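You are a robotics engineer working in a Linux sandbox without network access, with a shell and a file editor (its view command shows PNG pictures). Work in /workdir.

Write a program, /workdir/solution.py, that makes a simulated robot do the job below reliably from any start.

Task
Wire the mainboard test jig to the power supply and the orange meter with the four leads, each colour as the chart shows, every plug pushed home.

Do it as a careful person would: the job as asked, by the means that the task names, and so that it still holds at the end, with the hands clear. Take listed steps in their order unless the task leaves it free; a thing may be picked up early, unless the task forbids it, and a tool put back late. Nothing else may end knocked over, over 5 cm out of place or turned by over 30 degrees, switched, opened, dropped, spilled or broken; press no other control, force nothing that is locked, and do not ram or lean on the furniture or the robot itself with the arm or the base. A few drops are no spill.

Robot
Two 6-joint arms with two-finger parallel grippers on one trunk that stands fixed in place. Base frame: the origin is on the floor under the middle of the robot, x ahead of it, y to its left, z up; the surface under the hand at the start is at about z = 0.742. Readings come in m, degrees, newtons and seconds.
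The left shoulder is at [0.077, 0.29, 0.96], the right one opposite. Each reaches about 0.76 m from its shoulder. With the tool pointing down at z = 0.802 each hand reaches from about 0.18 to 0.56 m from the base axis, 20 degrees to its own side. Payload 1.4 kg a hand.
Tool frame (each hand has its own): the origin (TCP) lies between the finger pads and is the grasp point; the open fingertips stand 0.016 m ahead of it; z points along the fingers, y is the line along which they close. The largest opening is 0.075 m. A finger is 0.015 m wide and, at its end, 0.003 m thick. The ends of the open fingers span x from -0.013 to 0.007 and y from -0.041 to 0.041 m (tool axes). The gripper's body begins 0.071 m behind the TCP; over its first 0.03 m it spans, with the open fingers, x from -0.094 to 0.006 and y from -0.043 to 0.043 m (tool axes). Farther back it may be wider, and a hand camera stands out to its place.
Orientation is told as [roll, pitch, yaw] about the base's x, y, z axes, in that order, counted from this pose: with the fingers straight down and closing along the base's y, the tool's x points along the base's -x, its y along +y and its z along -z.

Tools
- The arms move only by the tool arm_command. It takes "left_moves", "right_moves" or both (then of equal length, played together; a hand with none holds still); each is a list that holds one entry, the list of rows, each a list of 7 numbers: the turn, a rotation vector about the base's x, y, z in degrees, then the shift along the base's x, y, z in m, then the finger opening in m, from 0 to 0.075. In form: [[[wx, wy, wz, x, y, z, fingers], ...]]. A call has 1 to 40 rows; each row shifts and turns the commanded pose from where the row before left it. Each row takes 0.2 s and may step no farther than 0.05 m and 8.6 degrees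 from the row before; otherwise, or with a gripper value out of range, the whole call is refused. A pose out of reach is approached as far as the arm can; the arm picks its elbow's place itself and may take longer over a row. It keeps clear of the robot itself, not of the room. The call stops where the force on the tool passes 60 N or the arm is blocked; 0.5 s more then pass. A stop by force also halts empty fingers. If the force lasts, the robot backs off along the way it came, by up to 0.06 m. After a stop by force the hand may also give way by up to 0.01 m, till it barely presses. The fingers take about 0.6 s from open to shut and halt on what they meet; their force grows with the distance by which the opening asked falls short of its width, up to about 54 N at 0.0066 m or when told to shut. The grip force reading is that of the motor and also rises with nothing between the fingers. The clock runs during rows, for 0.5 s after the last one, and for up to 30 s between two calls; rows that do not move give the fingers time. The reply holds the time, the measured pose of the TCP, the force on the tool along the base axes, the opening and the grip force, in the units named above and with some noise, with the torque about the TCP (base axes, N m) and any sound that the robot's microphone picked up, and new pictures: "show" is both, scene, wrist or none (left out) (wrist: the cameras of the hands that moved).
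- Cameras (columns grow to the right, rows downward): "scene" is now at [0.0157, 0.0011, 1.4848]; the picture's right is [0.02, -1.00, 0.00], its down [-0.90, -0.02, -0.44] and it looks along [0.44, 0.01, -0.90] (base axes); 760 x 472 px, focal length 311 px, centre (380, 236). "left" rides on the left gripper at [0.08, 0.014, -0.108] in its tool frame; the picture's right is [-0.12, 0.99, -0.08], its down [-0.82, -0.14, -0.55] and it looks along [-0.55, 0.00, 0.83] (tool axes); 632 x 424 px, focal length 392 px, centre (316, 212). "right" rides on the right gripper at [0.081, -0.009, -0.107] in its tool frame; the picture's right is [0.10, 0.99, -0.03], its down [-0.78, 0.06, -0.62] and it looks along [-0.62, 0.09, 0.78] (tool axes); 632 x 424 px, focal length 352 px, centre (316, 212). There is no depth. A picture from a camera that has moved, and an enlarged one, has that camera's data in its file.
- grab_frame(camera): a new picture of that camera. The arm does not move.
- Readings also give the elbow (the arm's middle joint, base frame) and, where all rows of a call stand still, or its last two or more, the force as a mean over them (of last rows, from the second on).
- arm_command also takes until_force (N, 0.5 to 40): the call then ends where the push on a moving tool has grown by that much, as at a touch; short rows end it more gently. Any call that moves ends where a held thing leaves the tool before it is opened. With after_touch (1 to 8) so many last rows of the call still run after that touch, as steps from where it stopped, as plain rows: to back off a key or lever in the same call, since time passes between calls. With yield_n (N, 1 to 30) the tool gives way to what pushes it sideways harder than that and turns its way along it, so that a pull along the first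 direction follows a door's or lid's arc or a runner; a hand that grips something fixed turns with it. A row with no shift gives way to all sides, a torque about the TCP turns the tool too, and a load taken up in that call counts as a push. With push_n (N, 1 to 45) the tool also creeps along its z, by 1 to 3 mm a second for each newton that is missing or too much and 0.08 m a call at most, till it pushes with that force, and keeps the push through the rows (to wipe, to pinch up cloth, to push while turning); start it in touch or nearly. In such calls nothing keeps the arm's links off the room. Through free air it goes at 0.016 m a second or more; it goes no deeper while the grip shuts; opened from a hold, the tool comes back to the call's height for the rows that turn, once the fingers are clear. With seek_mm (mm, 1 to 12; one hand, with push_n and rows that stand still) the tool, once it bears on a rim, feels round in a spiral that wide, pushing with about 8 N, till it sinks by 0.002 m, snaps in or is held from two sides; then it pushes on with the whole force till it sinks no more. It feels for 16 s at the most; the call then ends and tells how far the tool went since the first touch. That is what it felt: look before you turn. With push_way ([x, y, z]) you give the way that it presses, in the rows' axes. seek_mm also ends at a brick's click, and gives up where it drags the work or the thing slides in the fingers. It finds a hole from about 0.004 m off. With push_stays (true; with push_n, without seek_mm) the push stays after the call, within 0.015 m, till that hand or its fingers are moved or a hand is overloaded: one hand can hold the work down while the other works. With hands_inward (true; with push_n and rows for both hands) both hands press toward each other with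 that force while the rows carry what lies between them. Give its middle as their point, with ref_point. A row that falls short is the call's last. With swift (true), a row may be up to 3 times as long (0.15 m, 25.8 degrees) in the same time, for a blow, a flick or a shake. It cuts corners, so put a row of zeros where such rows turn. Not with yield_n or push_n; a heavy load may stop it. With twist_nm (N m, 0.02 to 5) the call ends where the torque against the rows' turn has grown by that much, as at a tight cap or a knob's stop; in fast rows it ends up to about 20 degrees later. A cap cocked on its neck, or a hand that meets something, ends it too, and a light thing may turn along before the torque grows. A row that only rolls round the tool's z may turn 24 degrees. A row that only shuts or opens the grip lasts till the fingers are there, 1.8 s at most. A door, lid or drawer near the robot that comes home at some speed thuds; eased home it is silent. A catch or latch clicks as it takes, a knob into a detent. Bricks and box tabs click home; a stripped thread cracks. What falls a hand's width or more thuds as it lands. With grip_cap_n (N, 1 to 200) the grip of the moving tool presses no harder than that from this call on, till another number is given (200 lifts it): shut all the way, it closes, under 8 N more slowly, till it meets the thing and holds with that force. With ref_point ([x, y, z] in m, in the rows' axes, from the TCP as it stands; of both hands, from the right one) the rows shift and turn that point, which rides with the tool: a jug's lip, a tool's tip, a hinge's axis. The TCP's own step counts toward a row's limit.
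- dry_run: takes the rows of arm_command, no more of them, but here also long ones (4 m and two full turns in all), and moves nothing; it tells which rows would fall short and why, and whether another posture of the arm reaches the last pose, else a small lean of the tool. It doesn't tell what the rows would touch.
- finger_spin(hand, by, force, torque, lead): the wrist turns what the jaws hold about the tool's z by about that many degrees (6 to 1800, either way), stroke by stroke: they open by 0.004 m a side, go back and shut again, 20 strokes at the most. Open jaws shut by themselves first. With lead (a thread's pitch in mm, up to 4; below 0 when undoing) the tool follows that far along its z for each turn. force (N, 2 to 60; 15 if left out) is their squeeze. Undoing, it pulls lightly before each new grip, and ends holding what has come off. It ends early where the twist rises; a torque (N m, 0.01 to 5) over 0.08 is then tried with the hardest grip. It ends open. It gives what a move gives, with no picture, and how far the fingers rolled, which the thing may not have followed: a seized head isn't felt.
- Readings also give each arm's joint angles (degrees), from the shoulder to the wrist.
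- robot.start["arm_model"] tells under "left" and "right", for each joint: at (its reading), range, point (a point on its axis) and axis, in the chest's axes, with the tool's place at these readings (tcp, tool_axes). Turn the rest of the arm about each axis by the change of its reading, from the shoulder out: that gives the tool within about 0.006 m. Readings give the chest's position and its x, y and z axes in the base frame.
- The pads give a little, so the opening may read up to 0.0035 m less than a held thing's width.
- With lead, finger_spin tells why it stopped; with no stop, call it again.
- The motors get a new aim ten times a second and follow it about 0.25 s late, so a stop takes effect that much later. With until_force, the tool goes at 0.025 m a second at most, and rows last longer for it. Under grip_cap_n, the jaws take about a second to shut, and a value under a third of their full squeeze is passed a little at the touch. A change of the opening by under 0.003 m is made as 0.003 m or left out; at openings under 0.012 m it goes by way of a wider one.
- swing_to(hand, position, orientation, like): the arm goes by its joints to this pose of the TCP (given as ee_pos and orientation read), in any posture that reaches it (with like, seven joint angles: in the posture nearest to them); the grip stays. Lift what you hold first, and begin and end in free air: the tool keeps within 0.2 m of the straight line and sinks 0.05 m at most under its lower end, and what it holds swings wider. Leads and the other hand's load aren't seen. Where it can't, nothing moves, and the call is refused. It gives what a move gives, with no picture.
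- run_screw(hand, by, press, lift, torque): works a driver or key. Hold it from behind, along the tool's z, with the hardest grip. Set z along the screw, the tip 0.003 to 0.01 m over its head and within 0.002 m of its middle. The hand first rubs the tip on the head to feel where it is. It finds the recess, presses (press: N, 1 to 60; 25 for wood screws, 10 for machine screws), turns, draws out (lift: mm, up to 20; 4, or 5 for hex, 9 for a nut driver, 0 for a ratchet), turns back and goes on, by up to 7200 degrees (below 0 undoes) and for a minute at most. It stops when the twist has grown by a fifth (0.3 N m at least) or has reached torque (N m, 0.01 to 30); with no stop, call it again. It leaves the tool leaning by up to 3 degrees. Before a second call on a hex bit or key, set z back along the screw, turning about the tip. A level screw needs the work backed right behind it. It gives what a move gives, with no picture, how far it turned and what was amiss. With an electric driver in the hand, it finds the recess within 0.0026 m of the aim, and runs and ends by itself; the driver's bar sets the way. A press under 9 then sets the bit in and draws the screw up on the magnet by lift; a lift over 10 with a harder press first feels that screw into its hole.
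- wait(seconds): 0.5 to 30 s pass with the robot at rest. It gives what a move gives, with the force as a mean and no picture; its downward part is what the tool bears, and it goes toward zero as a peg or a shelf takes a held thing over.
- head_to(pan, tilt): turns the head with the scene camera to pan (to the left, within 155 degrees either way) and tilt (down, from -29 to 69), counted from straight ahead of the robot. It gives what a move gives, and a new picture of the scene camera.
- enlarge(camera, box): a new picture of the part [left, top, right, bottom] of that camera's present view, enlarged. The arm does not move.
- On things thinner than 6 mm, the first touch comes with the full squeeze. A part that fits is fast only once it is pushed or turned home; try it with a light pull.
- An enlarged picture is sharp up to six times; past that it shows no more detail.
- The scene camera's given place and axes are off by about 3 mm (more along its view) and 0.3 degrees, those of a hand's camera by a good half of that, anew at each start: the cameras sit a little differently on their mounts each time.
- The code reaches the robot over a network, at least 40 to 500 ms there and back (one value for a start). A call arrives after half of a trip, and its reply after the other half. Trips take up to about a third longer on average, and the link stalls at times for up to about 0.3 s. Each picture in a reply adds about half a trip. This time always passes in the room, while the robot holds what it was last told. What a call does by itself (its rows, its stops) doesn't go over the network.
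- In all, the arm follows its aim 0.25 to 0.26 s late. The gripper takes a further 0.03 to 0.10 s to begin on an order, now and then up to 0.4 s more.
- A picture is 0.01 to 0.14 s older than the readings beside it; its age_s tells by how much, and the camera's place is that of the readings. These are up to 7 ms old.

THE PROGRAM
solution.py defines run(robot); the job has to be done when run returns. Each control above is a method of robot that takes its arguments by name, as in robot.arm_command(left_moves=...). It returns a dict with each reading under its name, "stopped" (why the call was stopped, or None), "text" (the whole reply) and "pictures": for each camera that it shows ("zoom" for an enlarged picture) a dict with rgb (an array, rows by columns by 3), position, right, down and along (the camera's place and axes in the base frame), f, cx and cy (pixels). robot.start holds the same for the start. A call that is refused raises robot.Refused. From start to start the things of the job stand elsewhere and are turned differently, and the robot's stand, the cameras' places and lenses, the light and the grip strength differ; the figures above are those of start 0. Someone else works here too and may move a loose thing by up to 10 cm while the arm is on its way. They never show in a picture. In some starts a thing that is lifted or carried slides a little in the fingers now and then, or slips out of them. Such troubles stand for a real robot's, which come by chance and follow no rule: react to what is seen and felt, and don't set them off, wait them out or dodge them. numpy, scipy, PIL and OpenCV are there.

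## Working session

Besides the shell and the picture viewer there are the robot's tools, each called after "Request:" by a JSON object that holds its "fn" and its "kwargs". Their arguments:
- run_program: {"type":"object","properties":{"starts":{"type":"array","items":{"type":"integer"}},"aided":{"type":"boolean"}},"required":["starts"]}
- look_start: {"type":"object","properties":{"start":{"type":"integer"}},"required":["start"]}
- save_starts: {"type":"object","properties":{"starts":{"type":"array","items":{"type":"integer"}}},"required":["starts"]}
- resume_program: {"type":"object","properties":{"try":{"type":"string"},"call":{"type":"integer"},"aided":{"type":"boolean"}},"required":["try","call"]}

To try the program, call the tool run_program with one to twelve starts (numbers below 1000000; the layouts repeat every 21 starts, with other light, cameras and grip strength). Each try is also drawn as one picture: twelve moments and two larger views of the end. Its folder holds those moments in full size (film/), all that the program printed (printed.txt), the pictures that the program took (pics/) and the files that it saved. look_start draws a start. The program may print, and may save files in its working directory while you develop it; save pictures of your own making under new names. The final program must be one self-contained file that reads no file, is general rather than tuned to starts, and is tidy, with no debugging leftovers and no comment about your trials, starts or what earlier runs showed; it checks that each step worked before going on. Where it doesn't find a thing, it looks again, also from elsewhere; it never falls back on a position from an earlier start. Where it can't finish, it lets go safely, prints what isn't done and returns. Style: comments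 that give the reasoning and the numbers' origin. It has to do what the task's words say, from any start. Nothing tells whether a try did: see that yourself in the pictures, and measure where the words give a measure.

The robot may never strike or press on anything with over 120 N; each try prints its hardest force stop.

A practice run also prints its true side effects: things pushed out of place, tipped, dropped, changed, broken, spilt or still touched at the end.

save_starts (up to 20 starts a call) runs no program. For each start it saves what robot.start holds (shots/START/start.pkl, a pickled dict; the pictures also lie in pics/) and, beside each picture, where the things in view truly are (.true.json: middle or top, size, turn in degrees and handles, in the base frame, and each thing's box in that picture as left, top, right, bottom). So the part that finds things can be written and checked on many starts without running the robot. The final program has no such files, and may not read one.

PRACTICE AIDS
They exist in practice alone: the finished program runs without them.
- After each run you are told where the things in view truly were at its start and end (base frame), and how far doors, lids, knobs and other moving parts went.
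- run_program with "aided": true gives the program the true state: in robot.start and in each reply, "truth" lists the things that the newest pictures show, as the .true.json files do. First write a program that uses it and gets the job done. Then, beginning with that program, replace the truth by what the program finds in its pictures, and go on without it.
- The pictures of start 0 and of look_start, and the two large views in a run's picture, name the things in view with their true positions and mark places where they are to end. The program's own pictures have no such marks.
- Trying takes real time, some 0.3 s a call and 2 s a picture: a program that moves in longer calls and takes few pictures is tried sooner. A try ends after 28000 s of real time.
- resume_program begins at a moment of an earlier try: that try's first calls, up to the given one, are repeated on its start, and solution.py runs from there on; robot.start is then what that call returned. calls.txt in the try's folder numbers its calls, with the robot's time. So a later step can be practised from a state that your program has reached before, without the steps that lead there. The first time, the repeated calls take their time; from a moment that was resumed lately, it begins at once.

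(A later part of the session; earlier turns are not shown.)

View /workdir/view/a.png

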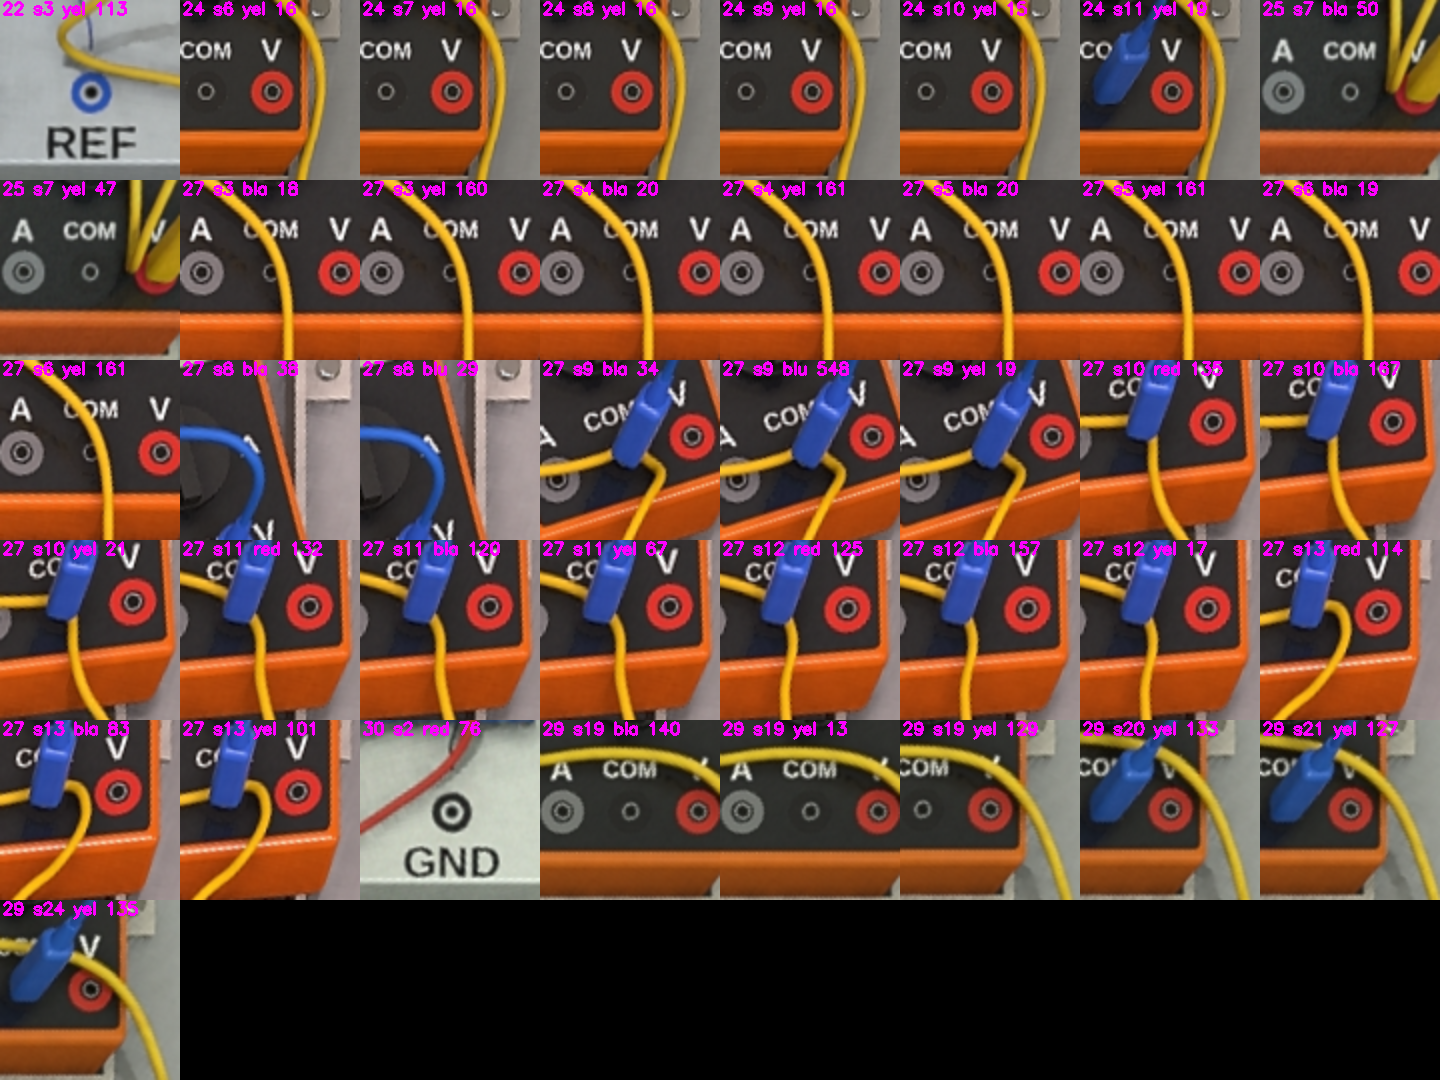

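```bash
cd /workdir && wc -l src/*.py && cat mk.sh && cat dev/d6.py && cat src/a_geom.py src/b_kin.py src/c_arm.py
```

```text
  170 src/a_geom.py
  105 src/b_kin.py
  134 src/c_arm.py
  163 src/d_see.py
  270 src/e_bench.py
  120 src/f_plan.py
  136 src/g_calib.py
   58 src/h_hold.py
  293 src/i_skill.py
  293 src/j_job.py
 1742 total
cd /workdir; cat src/*.py dev/devlib.py dev/$1.py > solution.py; python3 -m pyflakes solution.py 2>/dev/null | head
RESUME=None
STEPS=26
def run(robot):
    global dangle
    rb=Rec(robot); d0=dangle; snaps=[0]
    def dangle(pilot,spot):
        d0(pilot,spot)
        if snaps[0]%4==0:
            r=rb.head_to(pan=0,tilt=45); im=r['pictures']['scene']['rgb']
            cv2.imwrite('hang_%d_%d.jpg'%(sum(job.tries.values()),snaps[0]%4),np.uint8(im)[...,::-1])
        snaps[0]+=1
    try:
        if RESUME: job=back(rb,RESUME[0]); rb.base=RESUME[1]
        else:
            job=Job(rb); job.prepare(); keep(rb,'s0',job)
        for i in range(STEPS):
            if not job.open_sockets(): break
            job.step(); keep(rb,'s%d'%sum(job.tries.values()),job)
            if job.bench.unseen: print('UNSEEN',job.bench.unseen)
        job.report()
    except Exception:
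        import traceback; print(traceback.format_exc()[-900:])
    finally:
        rb.save(); print(' '*3000)
"""Wire the test jig to the power supply and the meter with four banana leads.

Lengths are in metres, forces in newtons and angles in radians unless a name says otherwise.
"""
import itertools
from collections import namedtuple

import cv2
import numpy as np
from scipy import ndimage, sparse
from scipy.optimize import least_squares, minimize
from scipy.sparse.csgraph import dijkstra
from scipy.spatial.transform import Rotation

DEG = np.pi / 180
MM = 0.001
UP = np.array([0.0, 0.0, 1.0])


class Failed(Exception):
    """A step did not work; the message says which."""


# ---------------------------------------------------------------- geometry

def norm(v):
    return np.linalg.norm(v, axis=-1)


def unit(v):
    return np.asarray(v, float) / norm(v)[..., None]


def heading(azimuth):
    return np.stack([np.cos(azimuth), np.sin(azimuth), 0 * azimuth], -1)


def azimuth_of(v):
    return np.arctan2(v[..., 1], v[..., 0])


def wrapped(angle):
    return (angle + np.pi) % (2 * np.pi) - np.pi


def turn(axis, angle=1.0):
    """Rotation matrices about one axis; `angle` may be an array."""
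    vectors = np.multiply.outer(angle, np.asarray(axis, float))
    return Rotation.from_rotvec(vectors.reshape(-1, 3)).as_matrix().reshape(vectors.shape + (3,))


def rotation_vector(matrix):
    return Rotation.from_matrix(matrix).as_rotvec()


def apply(matrix, v):
    return np.einsum('...ij,...j->...i', matrix, v)


def grid(*ranges):
    """Every combination of the given values, as one flat array for each range."""
    return [values.ravel() for values in np.meshgrid(*ranges, indexing='ij')]


class Frame:
    """An origin and three axes (the columns of `axes`)."""

    def __init__(self, origin, axes):
        self.origin, self.axes = np.asarray(origin, float), np.asarray(axes, float)

    @classmethod
    def level(cls, origin, azimuth):
        return cls(origin, turn(UP, azimuth))

    def world(self, local):
        return self.origin + np.asarray(local) @ self.axes.T

    def local(self, world):
        return (np.asarray(world) - self.origin) @ self.axes

    def moved(self, shift):
        return Frame(self.origin + shift, self.axes)

    def inverse(self):
        return Frame(self.local(np.zeros(3)), self.axes.T)

    def __matmul__(self, inner):
        return Frame(self.world(inner.origin), self.axes @ inner.axes)


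class Box:
    """The space between two corners in a frame."""

    def __init__(self, frame, low, high):
        self.frame, self.low, self.high = frame, np.asarray(low, float), np.asarray(high, float)

    def distance(self, points):
        beyond = np.abs(self.frame.local(points) - (self.low + self.high) / 2) - (self.high - self.low) / 2
        return norm(np.maximum(beyond, 0)) + np.minimum(beyond.max(-1), 0)

    def corners(self):
        return self.frame.world(list(itertools.product(*zip(self.low, self.high))))


class Patch:
    """A pixel grid on a frame's x-y plane: columns run along x, rows against y."""

    def __init__(self, frame, x_range, y_range, pitch):
        self.frame, self.pitch = frame, pitch
        self.corner = np.array([x_range[0], y_range[1]])
        self.shape = (int(np.ptp(y_range) / pitch) + 1, int(np.ptp(x_range) / pitch) + 1)

    def world(self, pixels):
        flat = self.corner + np.asarray(pixels) * [self.pitch, -self.pitch]
        return self.frame.origin + flat @ self.frame.axes[:, :2].T

    def pixel(self, points):
        return (self.frame.local(points)[..., :2] - self.corner) / [self.pitch, -self.pitch]

    def points(self):
        return self.world(np.stack(np.meshgrid(np.arange(self.shape[1]), np.arange(self.shape[0])), -1))


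def sample(image, pixels, outside=0.0):
    """Values of a one-channel image at (column, row) places."""
    return ndimage.map_coordinates(image, [pixels[..., 1], pixels[..., 0]], order=1, cval=outside)


class View:
    """A picture and the pinhole camera that took it."""

    def __init__(self, picture):
        self.rgb, self.focal = np.asarray(picture['rgb'], np.uint8), picture['f']
        # The camera data count from a pixel's corner, arrays from its middle.
        self.centre = np.array([picture['cx'], picture['cy']]) - 0.5
        self.frame = Frame(picture['position'], np.transpose([picture[k] for k in ('right', 'down', 'along')]))

    def pixel(self, points):
        local = self.frame.local(points)
        return self.centre + self.focal * local[..., :2] / np.maximum(local[..., 2:], 1e-4)

    def ray(self, pixels):
        flat = (np.asarray(pixels) - self.centre) / self.focal
        return unit(flat @ self.frame.axes[:, :2].T + self.frame.axes[:, 2])

    def inset(self, pixels):
        """How far the pixels lie inside the picture's border."""
        return np.minimum(pixels, np.array(self.rgb.shape[1::-1]) - 1 - pixels).min(-1)


def pierce(origin, rays, plane):
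    """Where rays from `origin` meet the x-y plane of the frame `plane`."""
    normal = plane.axes[:, 2]
    return origin + rays * (((plane.origin - origin) @ normal) / (rays @ normal))[..., None]


def rectify(views, patch):
    """The patch seen square on, each pixel from the sharpest view that shows it; black where none does."""
    points = patch.points()
    image, best = np.zeros(patch.shape + (3,), np.uint8), np.zeros(patch.shape)
    for view in views:
        pixels = view.pixel(points).astype(np.float32)
        inset = view.inset(pixels)
        rank = np.where(inset > 2, view.focal + inset, 0)
        better = rank > best
        image[better] = cv2.remap(view.rgb, pixels, None, cv2.INTER_LINEAR)[better]
        best = np.maximum(best, rank)
    return image


# ---------------------------------------------------------------- the arm's kinematics

# What separates the true arm from its readings: the usual size of each part, and by how much it may differ.
ERROR_MEAN, ERROR_SPREAD = np.transpose(
    3 * [(0, 0.01)] + 3 * [(0, 0.05)] +     # the joints' zeros; the wrist's are the robot's stated "2 to 6 degrees"
    3 * [(0, 0.005)] + 2 * [(0, 0.012)] +   # shift and tilt of the arm's foot against the scene camera
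    [(0.001, 0.0005), (0.0005, 0.001), (0.007, 0.003), (0.014, 0.005)] +    # give of joints 2 to 5, in rad per N m
    3 * [(0, 0.002)] +                      # shift of the hand on the wrist
    6 * [(0, 0.012)])                       # drift: a turn and a shift of the tool that are the same in all postures

Chain = namedtuple('Chain', 'joints axes tool tcp')


class Kinematics:
    """A yaw joint, three pitch joints, a wrist yaw and a roll; all angles are 0 with the arm straight up.

    The sizes and limits are taken from the robot's arm model. Every method takes stacks of poses."""

    def __init__(self, start, side):
        model = start['arm_model'][side]
        used = [0, 1, 3, 4, 5, 6]                   # the model's third joint is a rigid placeholder
        chest = Frame(start['chest position'], np.transpose(start['chest axes']))
        points = chest.world(model['point'])[used]
        tool = Frame(chest.world(model['tcp']), chest.axes @ np.transpose(model['tool_axes']))
        self.hand = -np.array([tool.local(points[5])[0], 0, tool.local(points[4])[2]])
        self.foot = np.r_[points[0, :2], points[1, 2]]
        self.shoulder = norm(points[1] - self.foot)
        links = np.diff([*points[1:4], tool.world(-self.hand)], axis=0)
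        self.lengths = norm(links)
        pitches = np.arctan2(links @ unit(points[1] - self.foot), links[:, 2])
        offsets = np.diff(pitches, prepend=0) - np.radians(model['at'])[used][1:4]
        self.limits = np.radians(model['range'])[used]
        self.limits[1:4] += wrapped(offsets)[:, None]
        self.limits[4] -= 90 * DEG                  # the wrist yaw reads 90 degrees when straight
        self.limits[0] = [-100 * DEG, 100 * DEG]    # the work lies in front of the robot
        self.limits[2, 0] = 18 * DEG                # keep off the singular, fully stretched elbow
        self.error = ERROR_MEAN.copy()

    def chain(self, q):
        """The arm as the motors read it."""
        q = np.asarray(q, float)
        out = heading(q[..., 0])
        across = np.cross(UP, out)
        pitches = np.cumsum(q[..., 1:4], -1)
        joints = [self.foot + 0 * out, self.foot + self.shoulder * out]
        for i, length in enumerate(self.lengths):
            pitch = pitches[..., i, None]
            joints.append(joints[-1] + length * (np.sin(pitch) * out + np.cos(pitch) * UP))
        wrist = turn(UP, q[..., 0]) @ turn([0, 1, 0], pitches[..., 2])
        tool = wrist @ turn([1, 0, 0], q[..., 4]) @ turn(UP, q[..., 5])
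        axes = [UP + 0 * out, across, across, across, wrist[..., 0], tool[..., 2]]
        return Chain(np.stack(joints + joints[-1:], -2), np.stack(axes, -2), tool, joints[-1] + tool @ self.hand)

    def angles(self, tool, tcp):
        """Inverse of `chain`. A pose out of reach gives a straight elbow, which is beyond its limit."""
        wrist = tcp - tool @ self.hand - self.foot
        yaw = azimuth_of(wrist)
        out = heading(yaw)
        pitch = np.arctan2((tool[..., 2] * out).sum(-1), tool[..., 2, 2])
        r = (wrist * out).sum(-1) - self.shoulder - self.lengths[2] * np.sin(pitch)
        h = wrist[..., 2] - self.lengths[2] * np.cos(pitch)
        upper, fore = self.lengths[:2]
        elbow = np.arccos(np.clip((r * r + h * h - upper ** 2 - fore ** 2) / (2 * upper * fore), -1, 1))
        lift = np.arctan2(r, h) - np.arctan2(fore * np.sin(elbow), upper + fore * np.cos(elbow))
        rest = np.swapaxes(turn(UP, yaw) @ turn([0, 1, 0], pitch), -1, -2) @ tool
        return np.stack([yaw, lift, elbow, wrapped(pitch - lift - elbow),
                         np.arctan2(-rest[..., 1, 2], rest[..., 2, 2]),
                         np.arctan2(-rest[..., 0, 1], rest[..., 0, 0])], -1)

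    def deviation(self, q, error):
        """True joint angles less the read ones. The masses are rough: the fitted give absorbs their scale."""
        joints, axes, tool, tcp = self.chain(q)
        masses = [(1.2, joints[..., 1:3, :].mean(-2)), (1.0, joints[..., 2:4, :].mean(-2)),
                  (0.45, joints[..., 3:5, :].mean(-2)), (1.1, tcp + tool @ [-0.035, 0, -0.105])]
        motions = np.concatenate([axes, np.cross(axes, tcp[..., None, :] - joints)], -1)
        drift = apply(np.linalg.inv(motions @ np.swapaxes(motions, -1, -2) + 1e-6 * np.eye(6)), motions @ error[18:])
        # Near full stretch the drift would take ever larger angles; the cameras show that it fades at 0.14 rad.
        deviation = error[:6] + drift / np.maximum(np.abs(drift).max(-1, keepdims=True) / 0.14, 1)
        for j in range(1, 5):
            moment = sum(9.8 * mass * np.cross(UP, centre - joints[..., j, :]) for mass, centre in masses[j - 1:])
            deviation[..., j] += error[10 + j] * (moment * axes[..., j, :]).sum(-1)
        return deviation

    def pose(self, q, error=None):
        """The true tool axes and TCP at the read angles q."""
        error = self.error if error is None else error
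        _, _, tool, tcp = self.chain(q + self.deviation(q, error))
        tilt = turn([error[9], error[10], 0])
        return tilt @ tool, self.foot + error[6:9] + (tcp + tool @ error[15:18] - self.foot) @ tilt.T

    def solve(self, tool, tcp):
        """Inverse of `pose`."""
        tilt = turn([self.error[9], self.error[10], 0])
        shape = np.broadcast_shapes(np.shape(tool)[:-2], np.shape(tcp)[:-1])
        q = true = self.angles(np.broadcast_to(tilt.T @ tool, shape + (3, 3)),
                               self.foot + (tcp - tool @ self.error[15:18] - self.foot - self.error[6:9]) @ tilt)
        for _ in range(5):
            q = true - self.deviation(q, self.error)
        return q

    def slack(self, q, spare=0):
        """How far the nearest joint is from its limit, beyond what it should have to spare."""
        return (np.minimum(q - self.limits[:, 0], self.limits[:, 1] - q) - spare).min(-1)


# ---------------------------------------------------------------- moving an arm

class Link:
    """The robot, with its latest readings kept and the snaps that it has heard counted."""

    def __init__(self, robot):
        self.robot, self.readings, self.snaps = robot, robot.start, 0

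    def call(self, control, **arguments):
        try:
            reply = getattr(self.robot, control)(**arguments)
        except self.robot.Refused as refusal:
            raise Failed(f'{control} was refused: {refusal}') from refusal
        if 'left_ee_pos' in reply:
            self.readings = reply
        self.snaps += 'snap' in str(reply.get('heard'))
        return reply

    def enlarge(self, camera, whole, points, focal):
        """The camera's view `whole`, and as many enlarged views of that focal length as it takes to show the points."""
        size = np.array(whole.rgb.shape[1::-1])
        span = np.round(size / np.clip(focal / whole.focal, 1, 6))
        pixels = np.clip(whole.pixel(points).reshape(-1, 2), 0, size)
        counts = np.ceil(np.ptp(pixels, axis=0) / (0.95 * span) + 1e-6)
        views = [whole]
        for index in itertools.product(*map(np.arange, counts)):
            middle = (pixels.min(0) + pixels.max(0)) / 2 + (index - (counts - 1) / 2) * 0.95 * span
            if np.any(np.all(np.abs(pixels - middle) < span / 2, axis=1)):
                corner = np.clip(np.round(middle - span / 2), 0, size - span)
                reply = self.call('enlarge', camera=camera, box=[int(v) for v in np.r_[corner, corner + span]])
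                views.append(View(reply['pictures']['zoom']))
        return views


class Arm(Kinematics):
    """One arm with its gripper and camera."""

    # Folded up above its own shoulder, where it neither hides the bench nor meets a wall.
    PARK = np.array([0, -28, 60, 88, 0, 0]) * DEG
    WIDEST = 0.075
    # N m per rad by which a joint is held back from its aim, from the force readings under a push.
    STIFFNESS = np.array([230, 230, 230, 14, 14, 11])

    def __init__(self, link, side):
        super().__init__(link.robot.start, side)
        self.link, self.side = link, side
        self.aim, self.bias, self.opening = self.q, np.zeros(6), self.WIDEST
        self.mount = self.read_frame().inverse() @ View(link.robot.start['pictures'][side]).frame

    def read(self, name):
        return self.link.readings[f'{self.side}_{name}']

    def read_frame(self):
        axes = Rotation.from_euler('xyz', self.read('orientation'), degrees=True).as_matrix()
        return Frame(self.read('ee_pos'), axes @ np.diag([-1.0, 1.0, -1.0]))

    @property
    def q(self):
        """The joint angles, worked out from the pose reading, which is finer than their own."""
        frame = self.read_frame()
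        return self.angles(frame.axes, frame.origin)

    def frame(self):
        """Where the tool truly is."""
        tool, tcp = self.pose(self.q)
        return Frame(tcp, tool)

    def look(self, points=None, focal=0):
        """The hand camera's view, and enlarged ones of any given points, each with the camera's true place."""
        views = [View(self.link.call('grab_frame', camera=self.side)['pictures'][self.side])]
        camera = views[0].frame = self.frame() @ self.mount
        if points is not None:
            views = self.link.enlarge(self.side, views[0], points, focal)
        for view in views:
            view.frame = camera
        return views

    def rows(self, path):
        """Rows that lead through the joint angles in `path`, kept under the 0.05 m and 8.6 degrees a row may take."""
        rows = []
        for a, b in zip(path[:-1], path[1:]):
            for count in itertools.count(1):
                _, _, tool, tcp = self.chain(np.linspace(a, b, count + 1))
                turns = np.degrees(rotation_vector(tool[1:] @ np.swapaxes(tool[:-1], 1, 2)))
                shifts = np.diff(tcp, axis=0)
                if norm(turns).max() < 7 and norm(shifts).max() < 0.04:
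                    break
            rows += np.c_[turns, shifts, np.full(count, self.opening)].tolist()
        return rows

    def play(self, path):
        """Lead the motors' aim through `path`, and let it stand there for a row."""
        rows = self.rows([self.aim, *path, path[-1]])
        self.aim = path[-1]
        for first in range(0, len(rows), 40):
            reply = self.link.call('arm_command', **{self.side + '_moves': [rows[first:first + 40]]})
            if reply['stopped']:
                self.aim = self.q
                raise Failed(reply['stopped'])

    def move(self, path):
        """A move through free air. It counts from where the arm is, so that no error builds up in the aim."""
        self.aim = self.q
        self.play(path)
        self.bias = self.aim - self.q
        if norm(self.chain(self.aim).tcp - self.read('ee_pos')) > 0.08:      # sag and friction explain half of that
            raise Failed(f'the {self.side} arm fell short')

    def reach(self, frame):
        return self.solve(frame.axes, frame.origin)

    def approach(self, frames):
        """Step through poses on a line and learn the bias of the aim that makes up for sag and friction on it."""
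        for frame in frames:
            self.press([frame])
            if norm(self.read('wrist_force')) > 30:     # twice what friction makes of the reading
                raise Failed(f'the {self.side} hand met something')
            self.bias = self.bias + 0.7 * (self.reach(frame) - self.q)      # not all of it: part of the miss is chance

    def spring(self, q, force, at):
        """The joints are springs: this far they must be aimed beyond q to press with `force` at the tool's point `at`."""
        joints, axes, tool, tcp = self.chain(q)
        return np.cross(axes, tcp + tool @ at - joints) @ force / self.STIFFNESS

    def press(self, frames, force=np.zeros(3), at=np.zeros(3)):
        """After `approach`, lead the tool through poses while it presses with that force."""
        self.play([q + self.bias + self.spring(q, force, at) for q in map(self.reach, frames)])

    def grip(self, opening):
        self.opening = opening
        self.play([self.aim])
        return self.read('grip_width')
```

```bash
cd /workdir && cat src/d_see.py src/e_bench.py
```

```text
# ---------------------------------------------------------------- finding things in pictures

# Colours of the leads, as multiples of the grey mat's red, green and blue.
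LEAD_COLOURS = {'red': (1.3, 0.38, 0.35), 'black': (0.31, 0.3, 0.3),
                'blue': (0.38, 0.68, 1.35), 'yellow': (1.5, 1.25, 0.24)}

Ring = namedtuple('Ring', 'point score colour')


def disc(diameter):
    return cv2.getStructuringElement(cv2.MORPH_ELLIPSE, (int(diameter) | 1,) * 2)


def opened(mask, diameter):
    return cv2.morphologyEx(np.uint8(mask), cv2.MORPH_OPEN, disc(diameter)) > 0


def grown(mask, diameter):
    return cv2.dilate(np.uint8(mask), disc(diameter)) > 0


def largest_part(mask):
    labels, count = ndimage.label(mask)
    return labels == 1 + np.argmax(np.bincount(labels.ravel())[1:]) if count else mask


def pixels_of(mask):
    return np.argwhere(mask)[:, ::-1]


def peaks(score, least, spacing):
    """Local maxima of a score image as (column, row), the highest first."""
    score = np.float32(score)
    found = pixels_of((score > least) & (score == cv2.dilate(score, disc(2 * spacing))))
    return found[np.argsort(-score[found[:, 1], found[:, 0]])]


def colour_name(rgb):
    """The nearest printed colour; black, grey and white are all 'plain'."""
    if np.ptp(rgb) < 0.2 * max(rgb) + 28:       # a colour cast makes up to 25 of it, a true colour over 60
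        return 'plain'
    hue = cv2.cvtColor(np.float32([[rgb]]), cv2.COLOR_RGB2HSV)[0, 0, 0]
    hues = {'red': 0, 'yellow': 48, 'green': 135, 'blue': 220}
    return min(hues, key=lambda name: abs(wrapped((hue - hues[name]) * DEG)))


def find_rings(views, patch, radius):
    """Sockets and printed rings: places where the colour depends mostly on the distance from the middle."""
    image = np.float32(rectify(views, patch))
    reach = round(1.2 * radius / patch.pitch)
    distance = np.hypot(*np.mgrid[-reach - 1:reach + 2, -reach - 1:reach + 2])
    circles = np.maximum(1 - np.abs(distance - np.arange(reach + 1)[:, None, None]), 0)
    circles /= circles.sum()

    def power(kernel):
        return (cv2.filter2D(image, -1, kernel) ** 2).sum(-1) / kernel.sum()

    flat = power(circles.sum(0))
    variance = cv2.filter2D((image ** 2).sum(-1), -1, circles.sum(0)) - flat
    score = (sum(power(circle) for circle in circles) - flat) / (variance + 60)     # 60: the cameras' grain
    rings = []
    for pixel in peaks(score, 0.35, reach)[:80]:
        before, after = sample(score, pixel - np.eye(2)), sample(score, pixel + np.eye(2))
        top = score[pixel[1], pixel[0]]
        middle = pixel + (after - before) / (2 * (2 * top - before - after) + 1e-9)     # the parabola's vertex
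        band = middle + 0.76 * radius / patch.pitch * heading(np.arange(16) * np.pi / 8)[:, :2]
        rgb = [np.median(sample(image[..., channel], band)) for channel in range(3)]
        rings.append(Ring(patch.world(middle), top, colour_name(rgb)))
    return rings


def find_row(rings, offsets, colours, rightward):
    """The rings, from left to right, that stand in a row with about these offsets and have these colours."""
    points, rows = np.array([ring.point for ring in rings]), []
    for first, last in itertools.permutations(points, 2):
        if (last - first) @ rightward > 0 and abs(norm(last - first) / np.ptp(offsets) - 1) < 0.12:
            expected = first + np.outer((offsets - offsets[0]) / np.ptp(offsets), last - first)
            misses = norm(expected[:, None] - points)
            row = [rings[i] for i in misses.argmin(1)]
            if misses.min(1).max() < 3 * MM and sorted(ring.colour for ring in row) == sorted(colours):
                rows.append(row)
    return max(rows, key=lambda row: sum(ring.score for ring in row), default=None)


def misfit(image, colour, darkest, brightest):
    """Each pixel's distance from a colour that may be lit more or less brightly."""
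    colour = np.float32(colour)
    shade = np.clip((image * colour).sum(-1) / ((colour ** 2).sum(-1) + 1e-6), darkest, brightest)
    return norm(image - shade[..., None] * colour)


def lead_maps(image, mat):
    """For each lead colour, how surely (0 to 1) each pixel has it rather than another's or the background's."""
    small = cv2.medianBlur(cv2.resize(image, None, fx=0.25, fy=0.25, interpolation=cv2.INTER_AREA), 15)
    background = np.float32(cv2.resize(small, image.shape[1::-1]) / mat)
    image = np.float32(cv2.GaussianBlur(image, (0, 0), 0.6) / mat)
    misfits = {name: misfit(image, colour, 0.5, 1.3) for name, colour in LEAD_COLOURS.items()}
    misfits['background'] = np.minimum(misfit(image, background, 0.7, 1.1), misfit(image, (1, 1, 1), 0.75, 2))
    maps = {}
    for name in LEAD_COLOURS:
        others = np.min([value for other, value in misfits.items() if other != name], axis=0)
        maps[name] = np.clip(0.5 + (others - misfits[name] - 0.04) / (others + misfits[name] + 0.04), 0, 1)
    return maps


def beyond_polygon(places, corners):
    """About how far each place lies outside a convex polygon; negative inside."""
    normals = unit((np.roll(corners, 1, axis=0) - corners)[:, ::-1] * [1, -1])
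    normals *= np.where((normals * (corners - corners.mean(0))).sum(1) < 0, -1, 1)[:, None]
    return (places @ normals.T - (corners * normals).sum(1)).max(1)


def outline_weights(places, outside, blur):
    """Weights that take the mean just inside an outline less the mean just outside it."""
    weights = -outside * np.exp(-0.5 * (outside / blur) ** 2)
    weights /= np.where(weights > 0, weights[weights > 0].sum(), -weights[weights < 0].sum())
    return places[np.abs(outside) < 3 * blur], weights[np.abs(outside) < 3 * blur]


def fit_shape(image, patch, shape, points, azimuths):
    """The level pose near the given candidates at which a shape's weighted samples of the image sum highest.

    `shape` gives sample places and weights for an azimuth. Returns the score, the place and the azimuth."""
    def score(point, azimuth):
        places, weights = shape(azimuth)
        return sample(image, patch.pixel(point[..., None, :] + places @ turn(UP, azimuth)[:, :2].T)) @ weights

    scores = np.array([score(points, azimuth) for azimuth in azimuths])
    a, p = np.unravel_index(scores.argmax(), scores.shape)

    def pose(x):
        return points[p] + [x[0] * MM, x[1] * MM, 0], azimuths[a] + x[2] * 2 * DEG

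    best = minimize(lambda x: -score(*pose(x)), np.zeros(3), method='Nelder-Mead',
                    options={'initial_simplex': np.eye(4, 3), 'xatol': 0.05})
    return -best.fun, *pose(best.x)


def trace(toll, start, end=None):
    """The pixels of the cheapest way through an image of tolls, on which a cable costs 1 and all else more.

    Without an end, the way leads to where it has gained the most by following the cable."""
    index = np.arange(toll.size).reshape(toll.shape)
    steps = [(index[:, :-1], index[:, 1:], 1), (index[:-1], index[1:], 1),
             (index[:-1, :-1], index[1:, 1:], 2 ** 0.5), (index[:-1, 1:], index[1:, :-1], 2 ** 0.5)]
    here, there, length = np.hstack([np.reshape(np.broadcast_arrays(*step), (3, -1)) for step in steps])
    here, there = here.astype(int), there.astype(int)
    graph = sparse.csr_matrix((length * (toll.flat[here] + toll.flat[there]) / 2, (here, there)), (toll.size,) * 2)

    def node(pixel):
        return np.ravel_multi_index(np.int32(pixel[::-1] + 0.5), toll.shape, mode='clip')

    costs, previous = dijkstra(graph, directed=False, indices=node(start), return_predecessors=True)
    if end is None:
        gains = 4 * norm(pixels_of(toll > 0) - start) - costs
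        way = [np.where(toll.ravel() < 2, gains, -np.inf).argmax()]
    else:
        way = [node(end)]
    while previous[way[-1]] >= 0:
        way.append(previous[way[-1]])
    return np.transpose(np.unravel_index(way[::-1], toll.shape))[:, ::-1]


# ---------------------------------------------------------------- the bench

# Sizes of the equipment, measured in rectified pictures. They all vary together by a few percent,
# so each is multiplied by the scale that the length of the jig's row of sockets gives.
JIG_SOCKETS, JIG_HEIGHT = np.array([-103, -44, 44, 103]) * MM, 28 * MM
METER_SOCKETS, METER_HEIGHT = np.array([-26, 0, 26]) * MM, 32 * MM
SUPPLY_SOCKETS, SUPPLY_SOCKET_HEIGHT = np.array([-35.1, 0, 35.1]) * MM, 33 * MM
SUPPLY_SIZE, SUPPLY_RIM = np.array([112, 145, 126]) * MM, 2 * MM       # the panel stands out of the blue case by its rim
SUPPLY_PIVOT = np.array([0, 0.16, 0])       # what the supply turns about when its front is pushed aside
RING_RADIUS = 8.5 * MM
PLUG_WIDTH, PLUG_LENGTH, PIN_LENGTH, SLEEVE_LENGTH = 12 * MM, 29 * MM, 16 * MM, 10 * MM
LEAD_LENGTH = 0.465         # between the middles of its plugs; the one size that does not vary
ARCH_HEIGHT = 0.13          # how high a cable rises from a plug that stands in the jig or the meter

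# The sockets from left to right, on the bench as on the chart.
SOCKET_NAMES = ['supply -', 'supply EARTH', 'supply +', 'jig 19 V', 'jig GND', 'jig REF', 'jig TEST',
                'meter A', 'meter COM', 'meter V']

BASE = Frame(np.zeros(3), np.eye(3))
BASE_PLATE = Box(BASE, [-0.1, -0.43, 0.75], [0.16, 0.43, 0.87])      # the robot's, on which both arms stand
MAT = Box(BASE, [-0.41, -0.25, -1], [0.41, -0.03, 1])       # its part in front of the devices, in the bench's frame

Socket = namedtuple('Socket', 'panel colour')       # the panel's origin is the hole, its z points out of it
# A plug that lies on the bench: the middle of its body, the heading of its pin, and how clearly it shows.
Plug = namedtuple('Plug', 'colour middle azimuth score')


class Bench:
    """What the scene camera has found.

    `frame` lies on the bench top under the middle of the jig's sockets: x runs along them to the
    right, y toward the wall."""

    def __init__(self, link):
        self.link = link
        self.height = 0.742         # good to about 0.01 m; calibrating an arm measures it
        self.sockets, self.wired, self.plugs = {}, {}, []

    def photograph(self, points, focal=1150, pan=0):
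        """Views that show the points; a focal length of 1150 px resolves 0.75 mm on the bench."""
        whole = View(self.link.call('head_to', pan=pan, tilt=58)['pictures']['scene'])
        return self.link.enlarge('scene', whole, points, focal)

    def find_fixtures(self, views):
        """Locate the jig and the meter in its cradle, both of which are screwed down, and the chart behind the jig."""
        ahead = Frame.level([0, 0, self.height + JIG_HEIGHT], -90 * DEG)
        rings = find_rings(views, Patch(ahead, (-0.6, 0.6), (0.2, 0.8), 0.8 * MM), RING_RADIUS)
        jig = find_row(rings, JIG_SOCKETS, ['red', 'plain', 'blue', 'yellow'], ahead.axes[:, 0])
        meter = find_row(rings, METER_SOCKETS, ['plain', 'plain', 'red'], ahead.axes[:, 0])
        if not (jig and meter):
            raise Failed('the sockets of the jig and the meter were not found')
        self.eye = views[0].frame.origin
        row = jig[-1].point - jig[0].point
        self.scale = norm(row) / np.ptp(JIG_SOCKETS)
        for name, ring in zip(SOCKET_NAMES[3:], jig + meter):
            top = self.height + self.scale * (JIG_HEIGHT if 'jig' in name else METER_HEIGHT)
            point = pierce(self.eye, ring.point - self.eye, Frame.level(top * UP, 0))
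            self.sockets[name] = Socket(Frame.level(point, azimuth_of(row)), ring.colour)
        middle = np.mean([self.sockets[name].panel.origin for name in SOCKET_NAMES[3:7]], axis=0)
        self.frame = Frame.level(np.r_[middle[:2], self.height], azimuth_of(row))
        # The chart, 0.42 m wide, leans against the wall by about 7 degrees.
        leaning = Frame(self.frame.world([0, 0.126, 0]), self.frame.axes @ turn([1, 0, 0], 82.5 * DEG))
        self.chart = Patch(leaning, (-0.21, 0.21), (0.05, 0.34), 0.7 * MM)

    def plane(self, height):
        return Frame(self.frame.world(height * UP), self.frame.axes)

    def read_chart(self, views):
        """The lead colour for each socket that gets one: the colour of the line below its ring on the chart."""
        rings = find_rings(views, self.chart, 9.5 * MM)
        level = np.median([ring.point[2] for ring in rings[:len(SOCKET_NAMES)]] or [0])
        rings = [ring for ring in rings if abs(ring.point[2] - level) < 5 * MM and ring.score > 0.6]
        rings.sort(key=lambda ring: self.frame.local(ring.point)[0])
        unlike = sum(ring.colour != self.sockets[name].colour for ring, name in zip(rings[3:], SOCKET_NAMES[3:]))
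        if len(rings) != len(SOCKET_NAMES) or unlike > 1:
            raise Failed("the chart's rings do not match the sockets")
        self.supply_colours = [ring.colour for ring in rings[:3]]
        image = cv2.medianBlur(rectify(views, self.chart), 3)
        image = image * (180 / np.median(image, axis=(0, 1)))       # the paper becomes a neutral light grey
        wiring = {}
        for name, ring in zip(SOCKET_NAMES, rings):
            column, row = np.round(self.chart.pixel(ring.point) + [0, 35 * MM / self.chart.pitch]).astype(int)
            colour = 'black' if image[row, column].max() < 80 else colour_name(image[row, column])
            if colour in LEAD_COLOURS:
                wiring[name] = colour
        if sorted(wiring.values()) != sorted(2 * list(LEAD_COLOURS)):
            raise Failed('the chart does not show two ends for each lead')
        return wiring

    def find_supply(self, views):
        """Fit the outline of the supply's blue case. `supply` lies under the middle of its front panel, y into the case."""
        width, depth, height = self.scale * SUPPLY_SIZE
        patch = Patch(self.plane(height / 2), (-0.6, 0.05), (-0.28, 0.26), MM)
        image = np.float32(cv2.GaussianBlur(rectify(views, patch), (0, 0), 1) / self.mat)
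        # Hue is used because shade changes it little: 0 for the mat, 0.2 for the case, 0.55 for lead and mainboard.
        blueness = (image[..., 2] - image[..., 0]) / (image[..., 2] + image[..., 0] + 0.05)
        blueness[(blueness > 0.36) | (image[..., 0] > 0.8)] = 0
        case = largest_part(opened(blueness > 0.09, 21))
        if not case.any():
            raise Failed('the supply was not found')
        likeness = np.clip(2 * blueness / np.median(blueness[case]) - 0.5, 0, 1)
        corners = Box(BASE, [-width / 2, SUPPLY_RIM - depth / 2, -height / 2],
                      [width / 2, depth / 2 - SUPPLY_RIM, height / 2]).corners()
        top, walls = [1, 3, 7, 5], [[0, 1, 3, 2], [4, 5, 7, 6], [2, 3, 7, 6]]      # left, right and back

        def shape(azimuth):
            eye = Frame.level(middle, azimuth).local(self.eye)
            outline = pierce(eye, corners - eye, BASE)[:, :2]
            places = np.transpose(grid(*[np.arange(-0.16, 0.16, 0.7 * blur)] * 2))
            outside = beyond_polygon(places, outline[top])
            for wall in walls:
                centre, beyond = corners[wall].mean(0), beyond_polygon(places, outline[wall])
                facing = unit(centre) @ unit(eye - centre)
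                # Walls help the rough search only, and not at a grazing angle, where they mirror the room.
                if facing > 0.3 and blur > 5 * MM:
                    outside = np.minimum(outside, beyond)
                elif facing > 0:
                    outside[beyond < 0] = 1
            return outline_weights(places, outside, blur)

        middle = patch.world(pixels_of(case).mean(0))
        azimuths = azimuth_of(self.frame.axes[:, 0]) + np.arange(-100, 101, 5) * DEG
        for blur in (10 * MM, 5 * MM, 3 * MM):
            near = middle + np.transpose(grid(*[np.arange(-6, 7) * blur] * 2, [0]))
            score, middle, *azimuths = fit_shape(likeness, patch, shape, near, azimuths)
        if score < 0.5:
            raise Failed("the supply's outline was not found")
        self.place_supply(Frame.level(middle, azimuths[0]) @ Frame.level([0, -depth / 2, -height / 2], 0))

    def place_supply(self, frame):
        self.supply = frame
        for name, offset, colour in zip(SOCKET_NAMES, SUPPLY_SOCKETS, self.supply_colours):
            hole = self.supply.world(self.scale * np.array([offset, 0, SUPPLY_SOCKET_HEIGHT]))
            self.sockets[name] = Socket(Frame(hole, self.supply.axes @ turn([1, 0, 0], 90 * DEG)), colour)

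    def devices(self):
        """Boxes round the three devices, their knobs and the plugs that are in."""
        meter = Frame(np.r_[self.sockets['meter COM'].panel.origin[:2], self.height], self.frame.axes)
        width, depth, height = SUPPLY_SIZE / MM
        boxes = [(self.frame, [-150, -31, 0], [150, 100, JIG_HEIGHT / MM]),
                 (self.frame, [-110, 30, 0], [115, 104, 42]),                   # the mainboard
                 (self.frame, [-166, 30, 0], [166, 60, 6]),                     # the mounting tabs
                 (meter, [-47, -25, 0], [47, 130, METER_HEIGHT / MM]),
                 (meter, [-22, 28, 0], [22, 74, 48]),                           # the range dial
                 (meter, [-68, 40, 0], [68, 70, 6]),
                 (self.supply, [-width / 2, 0, 0], [width / 2, depth, height]),
                 (self.supply, [-34, -10, 66], [-18, 0, 81]),                   # the knobs
                 (self.supply, [18, -10, 66], [34, 0, 81])]
        boxes += [(self.sockets[name].panel, [-7, -7, 0], [7, 7, 40]) for name in self.wired]
        return [Box(frame, np.multiply(low, self.scale * MM), np.multiply(high, self.scale * MM))
                for frame, low, high in boxes]

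    def open_ground(self, patch, eye):
        """Mask of where the bench top is not hidden from `eye` by a device or the robot's base plate."""
        mask = np.uint8(np.abs(self.frame.local(patch.points())[..., 1] + 0.07) < 0.2)
        for box in self.devices() + [BASE_PLATE]:
            corners = box.corners()
            corners[:, 2] = np.minimum(corners[:, 2], eye[2] - 0.03)
            outline = patch.pixel(pierce(eye, corners - eye, patch.frame))
            cv2.fillConvexPoly(mask, cv2.convexHull(np.int32(np.round(outline))), 0)
        return mask

    def find_plugs(self, colour, likeness, patch, eye):
        """The plugs that show in one colour's map, the clearest first."""
        half_length, half_width, sleeve = self.scale * np.array([PLUG_LENGTH / 2, PLUG_WIDTH / 2, SLEEVE_LENGTH])
        places = np.transpose(grid(np.linspace(-1, 1, 41) * (half_length + sleeve), np.linspace(-13, 13, 23) * MM))
        thickness = cv2.GaussianBlur(likeness, (0, 0), 5 * MM / patch.pitch)
        plugs = []
        for pixel in peaks(thickness, 0.45, 15 * MM / patch.pitch)[:12]:
            near = patch.world(pixel)

            def shape(azimuth):
                # Seen at a slant, the body's sides widen its outline.
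                slant = np.abs(Frame.level(eye, azimuth).local(near)[:2]) / (eye[2] - near[2])
                body = (np.abs(places) - [half_length, half_width] - 0.6 * half_width * slant).max(1)
                tail = np.maximum(places[:, 0], np.abs(places[:, 1]) - half_width / 2)
                return outline_weights(places, np.minimum(body, tail), 2.5 * MM)

            around = near + np.transpose(grid(*[np.arange(-6, 7, 3) * MM] * 2, [0]))
            fits = [fit_shape(likeness, patch, shape, around, np.arange(0, 360, 10) * DEG)]
            fits.append(fit_shape(likeness, patch, shape, around, [fits[0][2] + np.pi]))
            score, middle, azimuth = max(fits, key=lambda fit: fit[0])
            plugs.append(Plug(colour, middle, azimuth, score))
        return [plug for plug in sorted(plugs, key=lambda plug: -plug.score) if plug.score > 0.6 and
                not any(other.score > plug.score and norm(other.middle - plug.middle) < 10 * MM for other in plugs)]

    def ground(self):
        """The part of the bench where leads may lie, at the height of a lying plug's axis."""
        return Patch(self.plane(self.scale * PLUG_WIDTH / 2), (-0.54, 0.52), (-0.28, 0.14), 0.8 * MM)

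    def survey(self, views):
        """Locate everything that is loose."""
        patch = self.ground()
        self.mat = np.median(rectify(views, Patch(self.frame, (-0.3, 0.3), (-0.2, -0.06), 3 * MM)), axis=(0, 1))
        self.find_supply(views)
        self.visible = self.open_ground(patch, self.eye)
        self.maps, self.plugs, self.unseen = {}, [], []
        for colour, likeness in lead_maps(rectify(views, patch), self.mat).items():
            self.maps[colour] = self.visible * likeness
            plugs = self.find_plugs(colour, self.maps[colour], patch, self.eye)
            bodies = patch.world(pixels_of(opened(likeness > 0.5, 6 * MM / patch.pitch)))
            for name in [name for name in self.wired if self.wired[name] == colour]:
                body = pierce(self.eye, self.sockets[name].panel.world(0.8 * PLUG_LENGTH * UP) - self.eye, patch.frame)
                if not np.any(norm(bodies - body) < 6 * MM):
                    self.unseen.append(name)
                    if len(plugs) + len(self.anchors(colour)) > 2:      # it has come out, and lies on the bench
                        del self.wired[name]
            self.plugs += plugs[:2 - len(self.anchors(colour))]
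        self.plugs += [self.hidden_plug(colour) for colour in self.maps
                       if len(self.anchors(colour)) < 2 and all(plug.colour != colour for plug in self.plugs)]

    def anchors(self, colour):
        """Where the lead's cable leaves those of its plugs that are in."""
        return [self.sockets[name].panel.world((PLUG_LENGTH + SLEEVE_LENGTH) * UP)
                for name in self.wired if self.wired[name] == colour]

    def follow(self, colour, start, end=None):
        """Points along a lead. Where its colour is missing, it rather runs under something than over bare ground."""
        patch = self.ground()
        cover = cv2.dilate(np.max([*self.maps.values(), 1.0 - self.visible], axis=0), disc(3))
        toll = 1 + 10 * (1 - cv2.GaussianBlur(self.maps[colour], (0, 0), 1)) ** 2 + 30 * (1 - cover)
        ends = [patch.pixel(pierce(self.eye, point - self.eye, patch.frame))
                for point in (start, end) if point is not None]
        return patch.world(ndimage.gaussian_filter1d(trace(toll, *ends) * 1.0, 6, axis=0, mode='nearest'))

    def hidden_plug(self, colour):
        """A stand-in for a plug that does not show: where its cable is last seen."""
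        seen = largest_part(opened(self.maps[colour] > 0.6, 3))
        if not seen.any():
            raise Failed(f'the {colour} lead was not found')
        course = self.follow(colour, self.follow(colour, self.ground().world(pixels_of(seen)[0]))[-1])
        for anchor in self.anchors(colour):
            course = course if norm(course[0] - anchor) > norm(course[-1] - anchor) else course[::-1]
        return Plug(colour, course[0], azimuth_of(course[0] - course[:30][-1]), 0)

    def course(self, plug):
        """Points along the cable, from this plug on."""
        others = [other.middle for other in self.plugs if other.colour == plug.colour and other is not plug]
        return self.follow(plug.colour, plug.middle, *others, *self.anchors(plug.colour))

    def uncovered(self, plug):
        """The points of the cable's course up to where it first runs under another lead."""
        course = self.course(plug)
        pixels = self.ground().pixel(course)
        covered = np.any([sample(self.maps[other], pixels) > 0.7 for other in self.maps if other != plug.colour], axis=0)
        return course[:1 + np.argmax(np.r_[covered, True])]

    def slack(self, colour, points):
        """By how much the lead's loose plug could go beyond the points; the bends at its two ends take 0.055 m."""
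        return np.min([LEAD_LENGTH - 0.055 - norm(points - anchor) for anchor in self.anchors(colour)] +
                      [np.ones(len(points))], axis=0)

    def crowding(self, colour, middles, azimuths, width):
        """The area (mm2) of cables and plugs where the fingers would land round things of that colour and width."""
        along, across = grid(np.arange(-22, 17, 2) * MM, np.arange(-18, 19, 2) * MM)
        offsets = np.c_[along, across, 0 * along] @ np.swapaxes(turn(UP, azimuths), -1, -2)
        pixels = self.ground().pixel(middles[..., None, :] + offsets)
        beside = np.abs(across) > width / 2 + 4 * MM
        return 4 * np.any([(sample(likeness, pixels) > 0.6) & (beside | (other != colour))
                           for other, likeness in self.maps.items()], axis=0).sum(-1)

    def free_ground(self, colour, points):
        """How far the points lie from the other leads and from where the mat ends or is hidden."""
        patch = self.ground()
        free = self.visible & (MAT.distance(self.frame.local(patch.points())) < 0)
        for other, likeness in self.maps.items():
            free &= (likeness < 0.6) | (other == colour)
        return sample(ndimage.distance_transform_edt(free), patch.pixel(points)) * patch.pitch
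```

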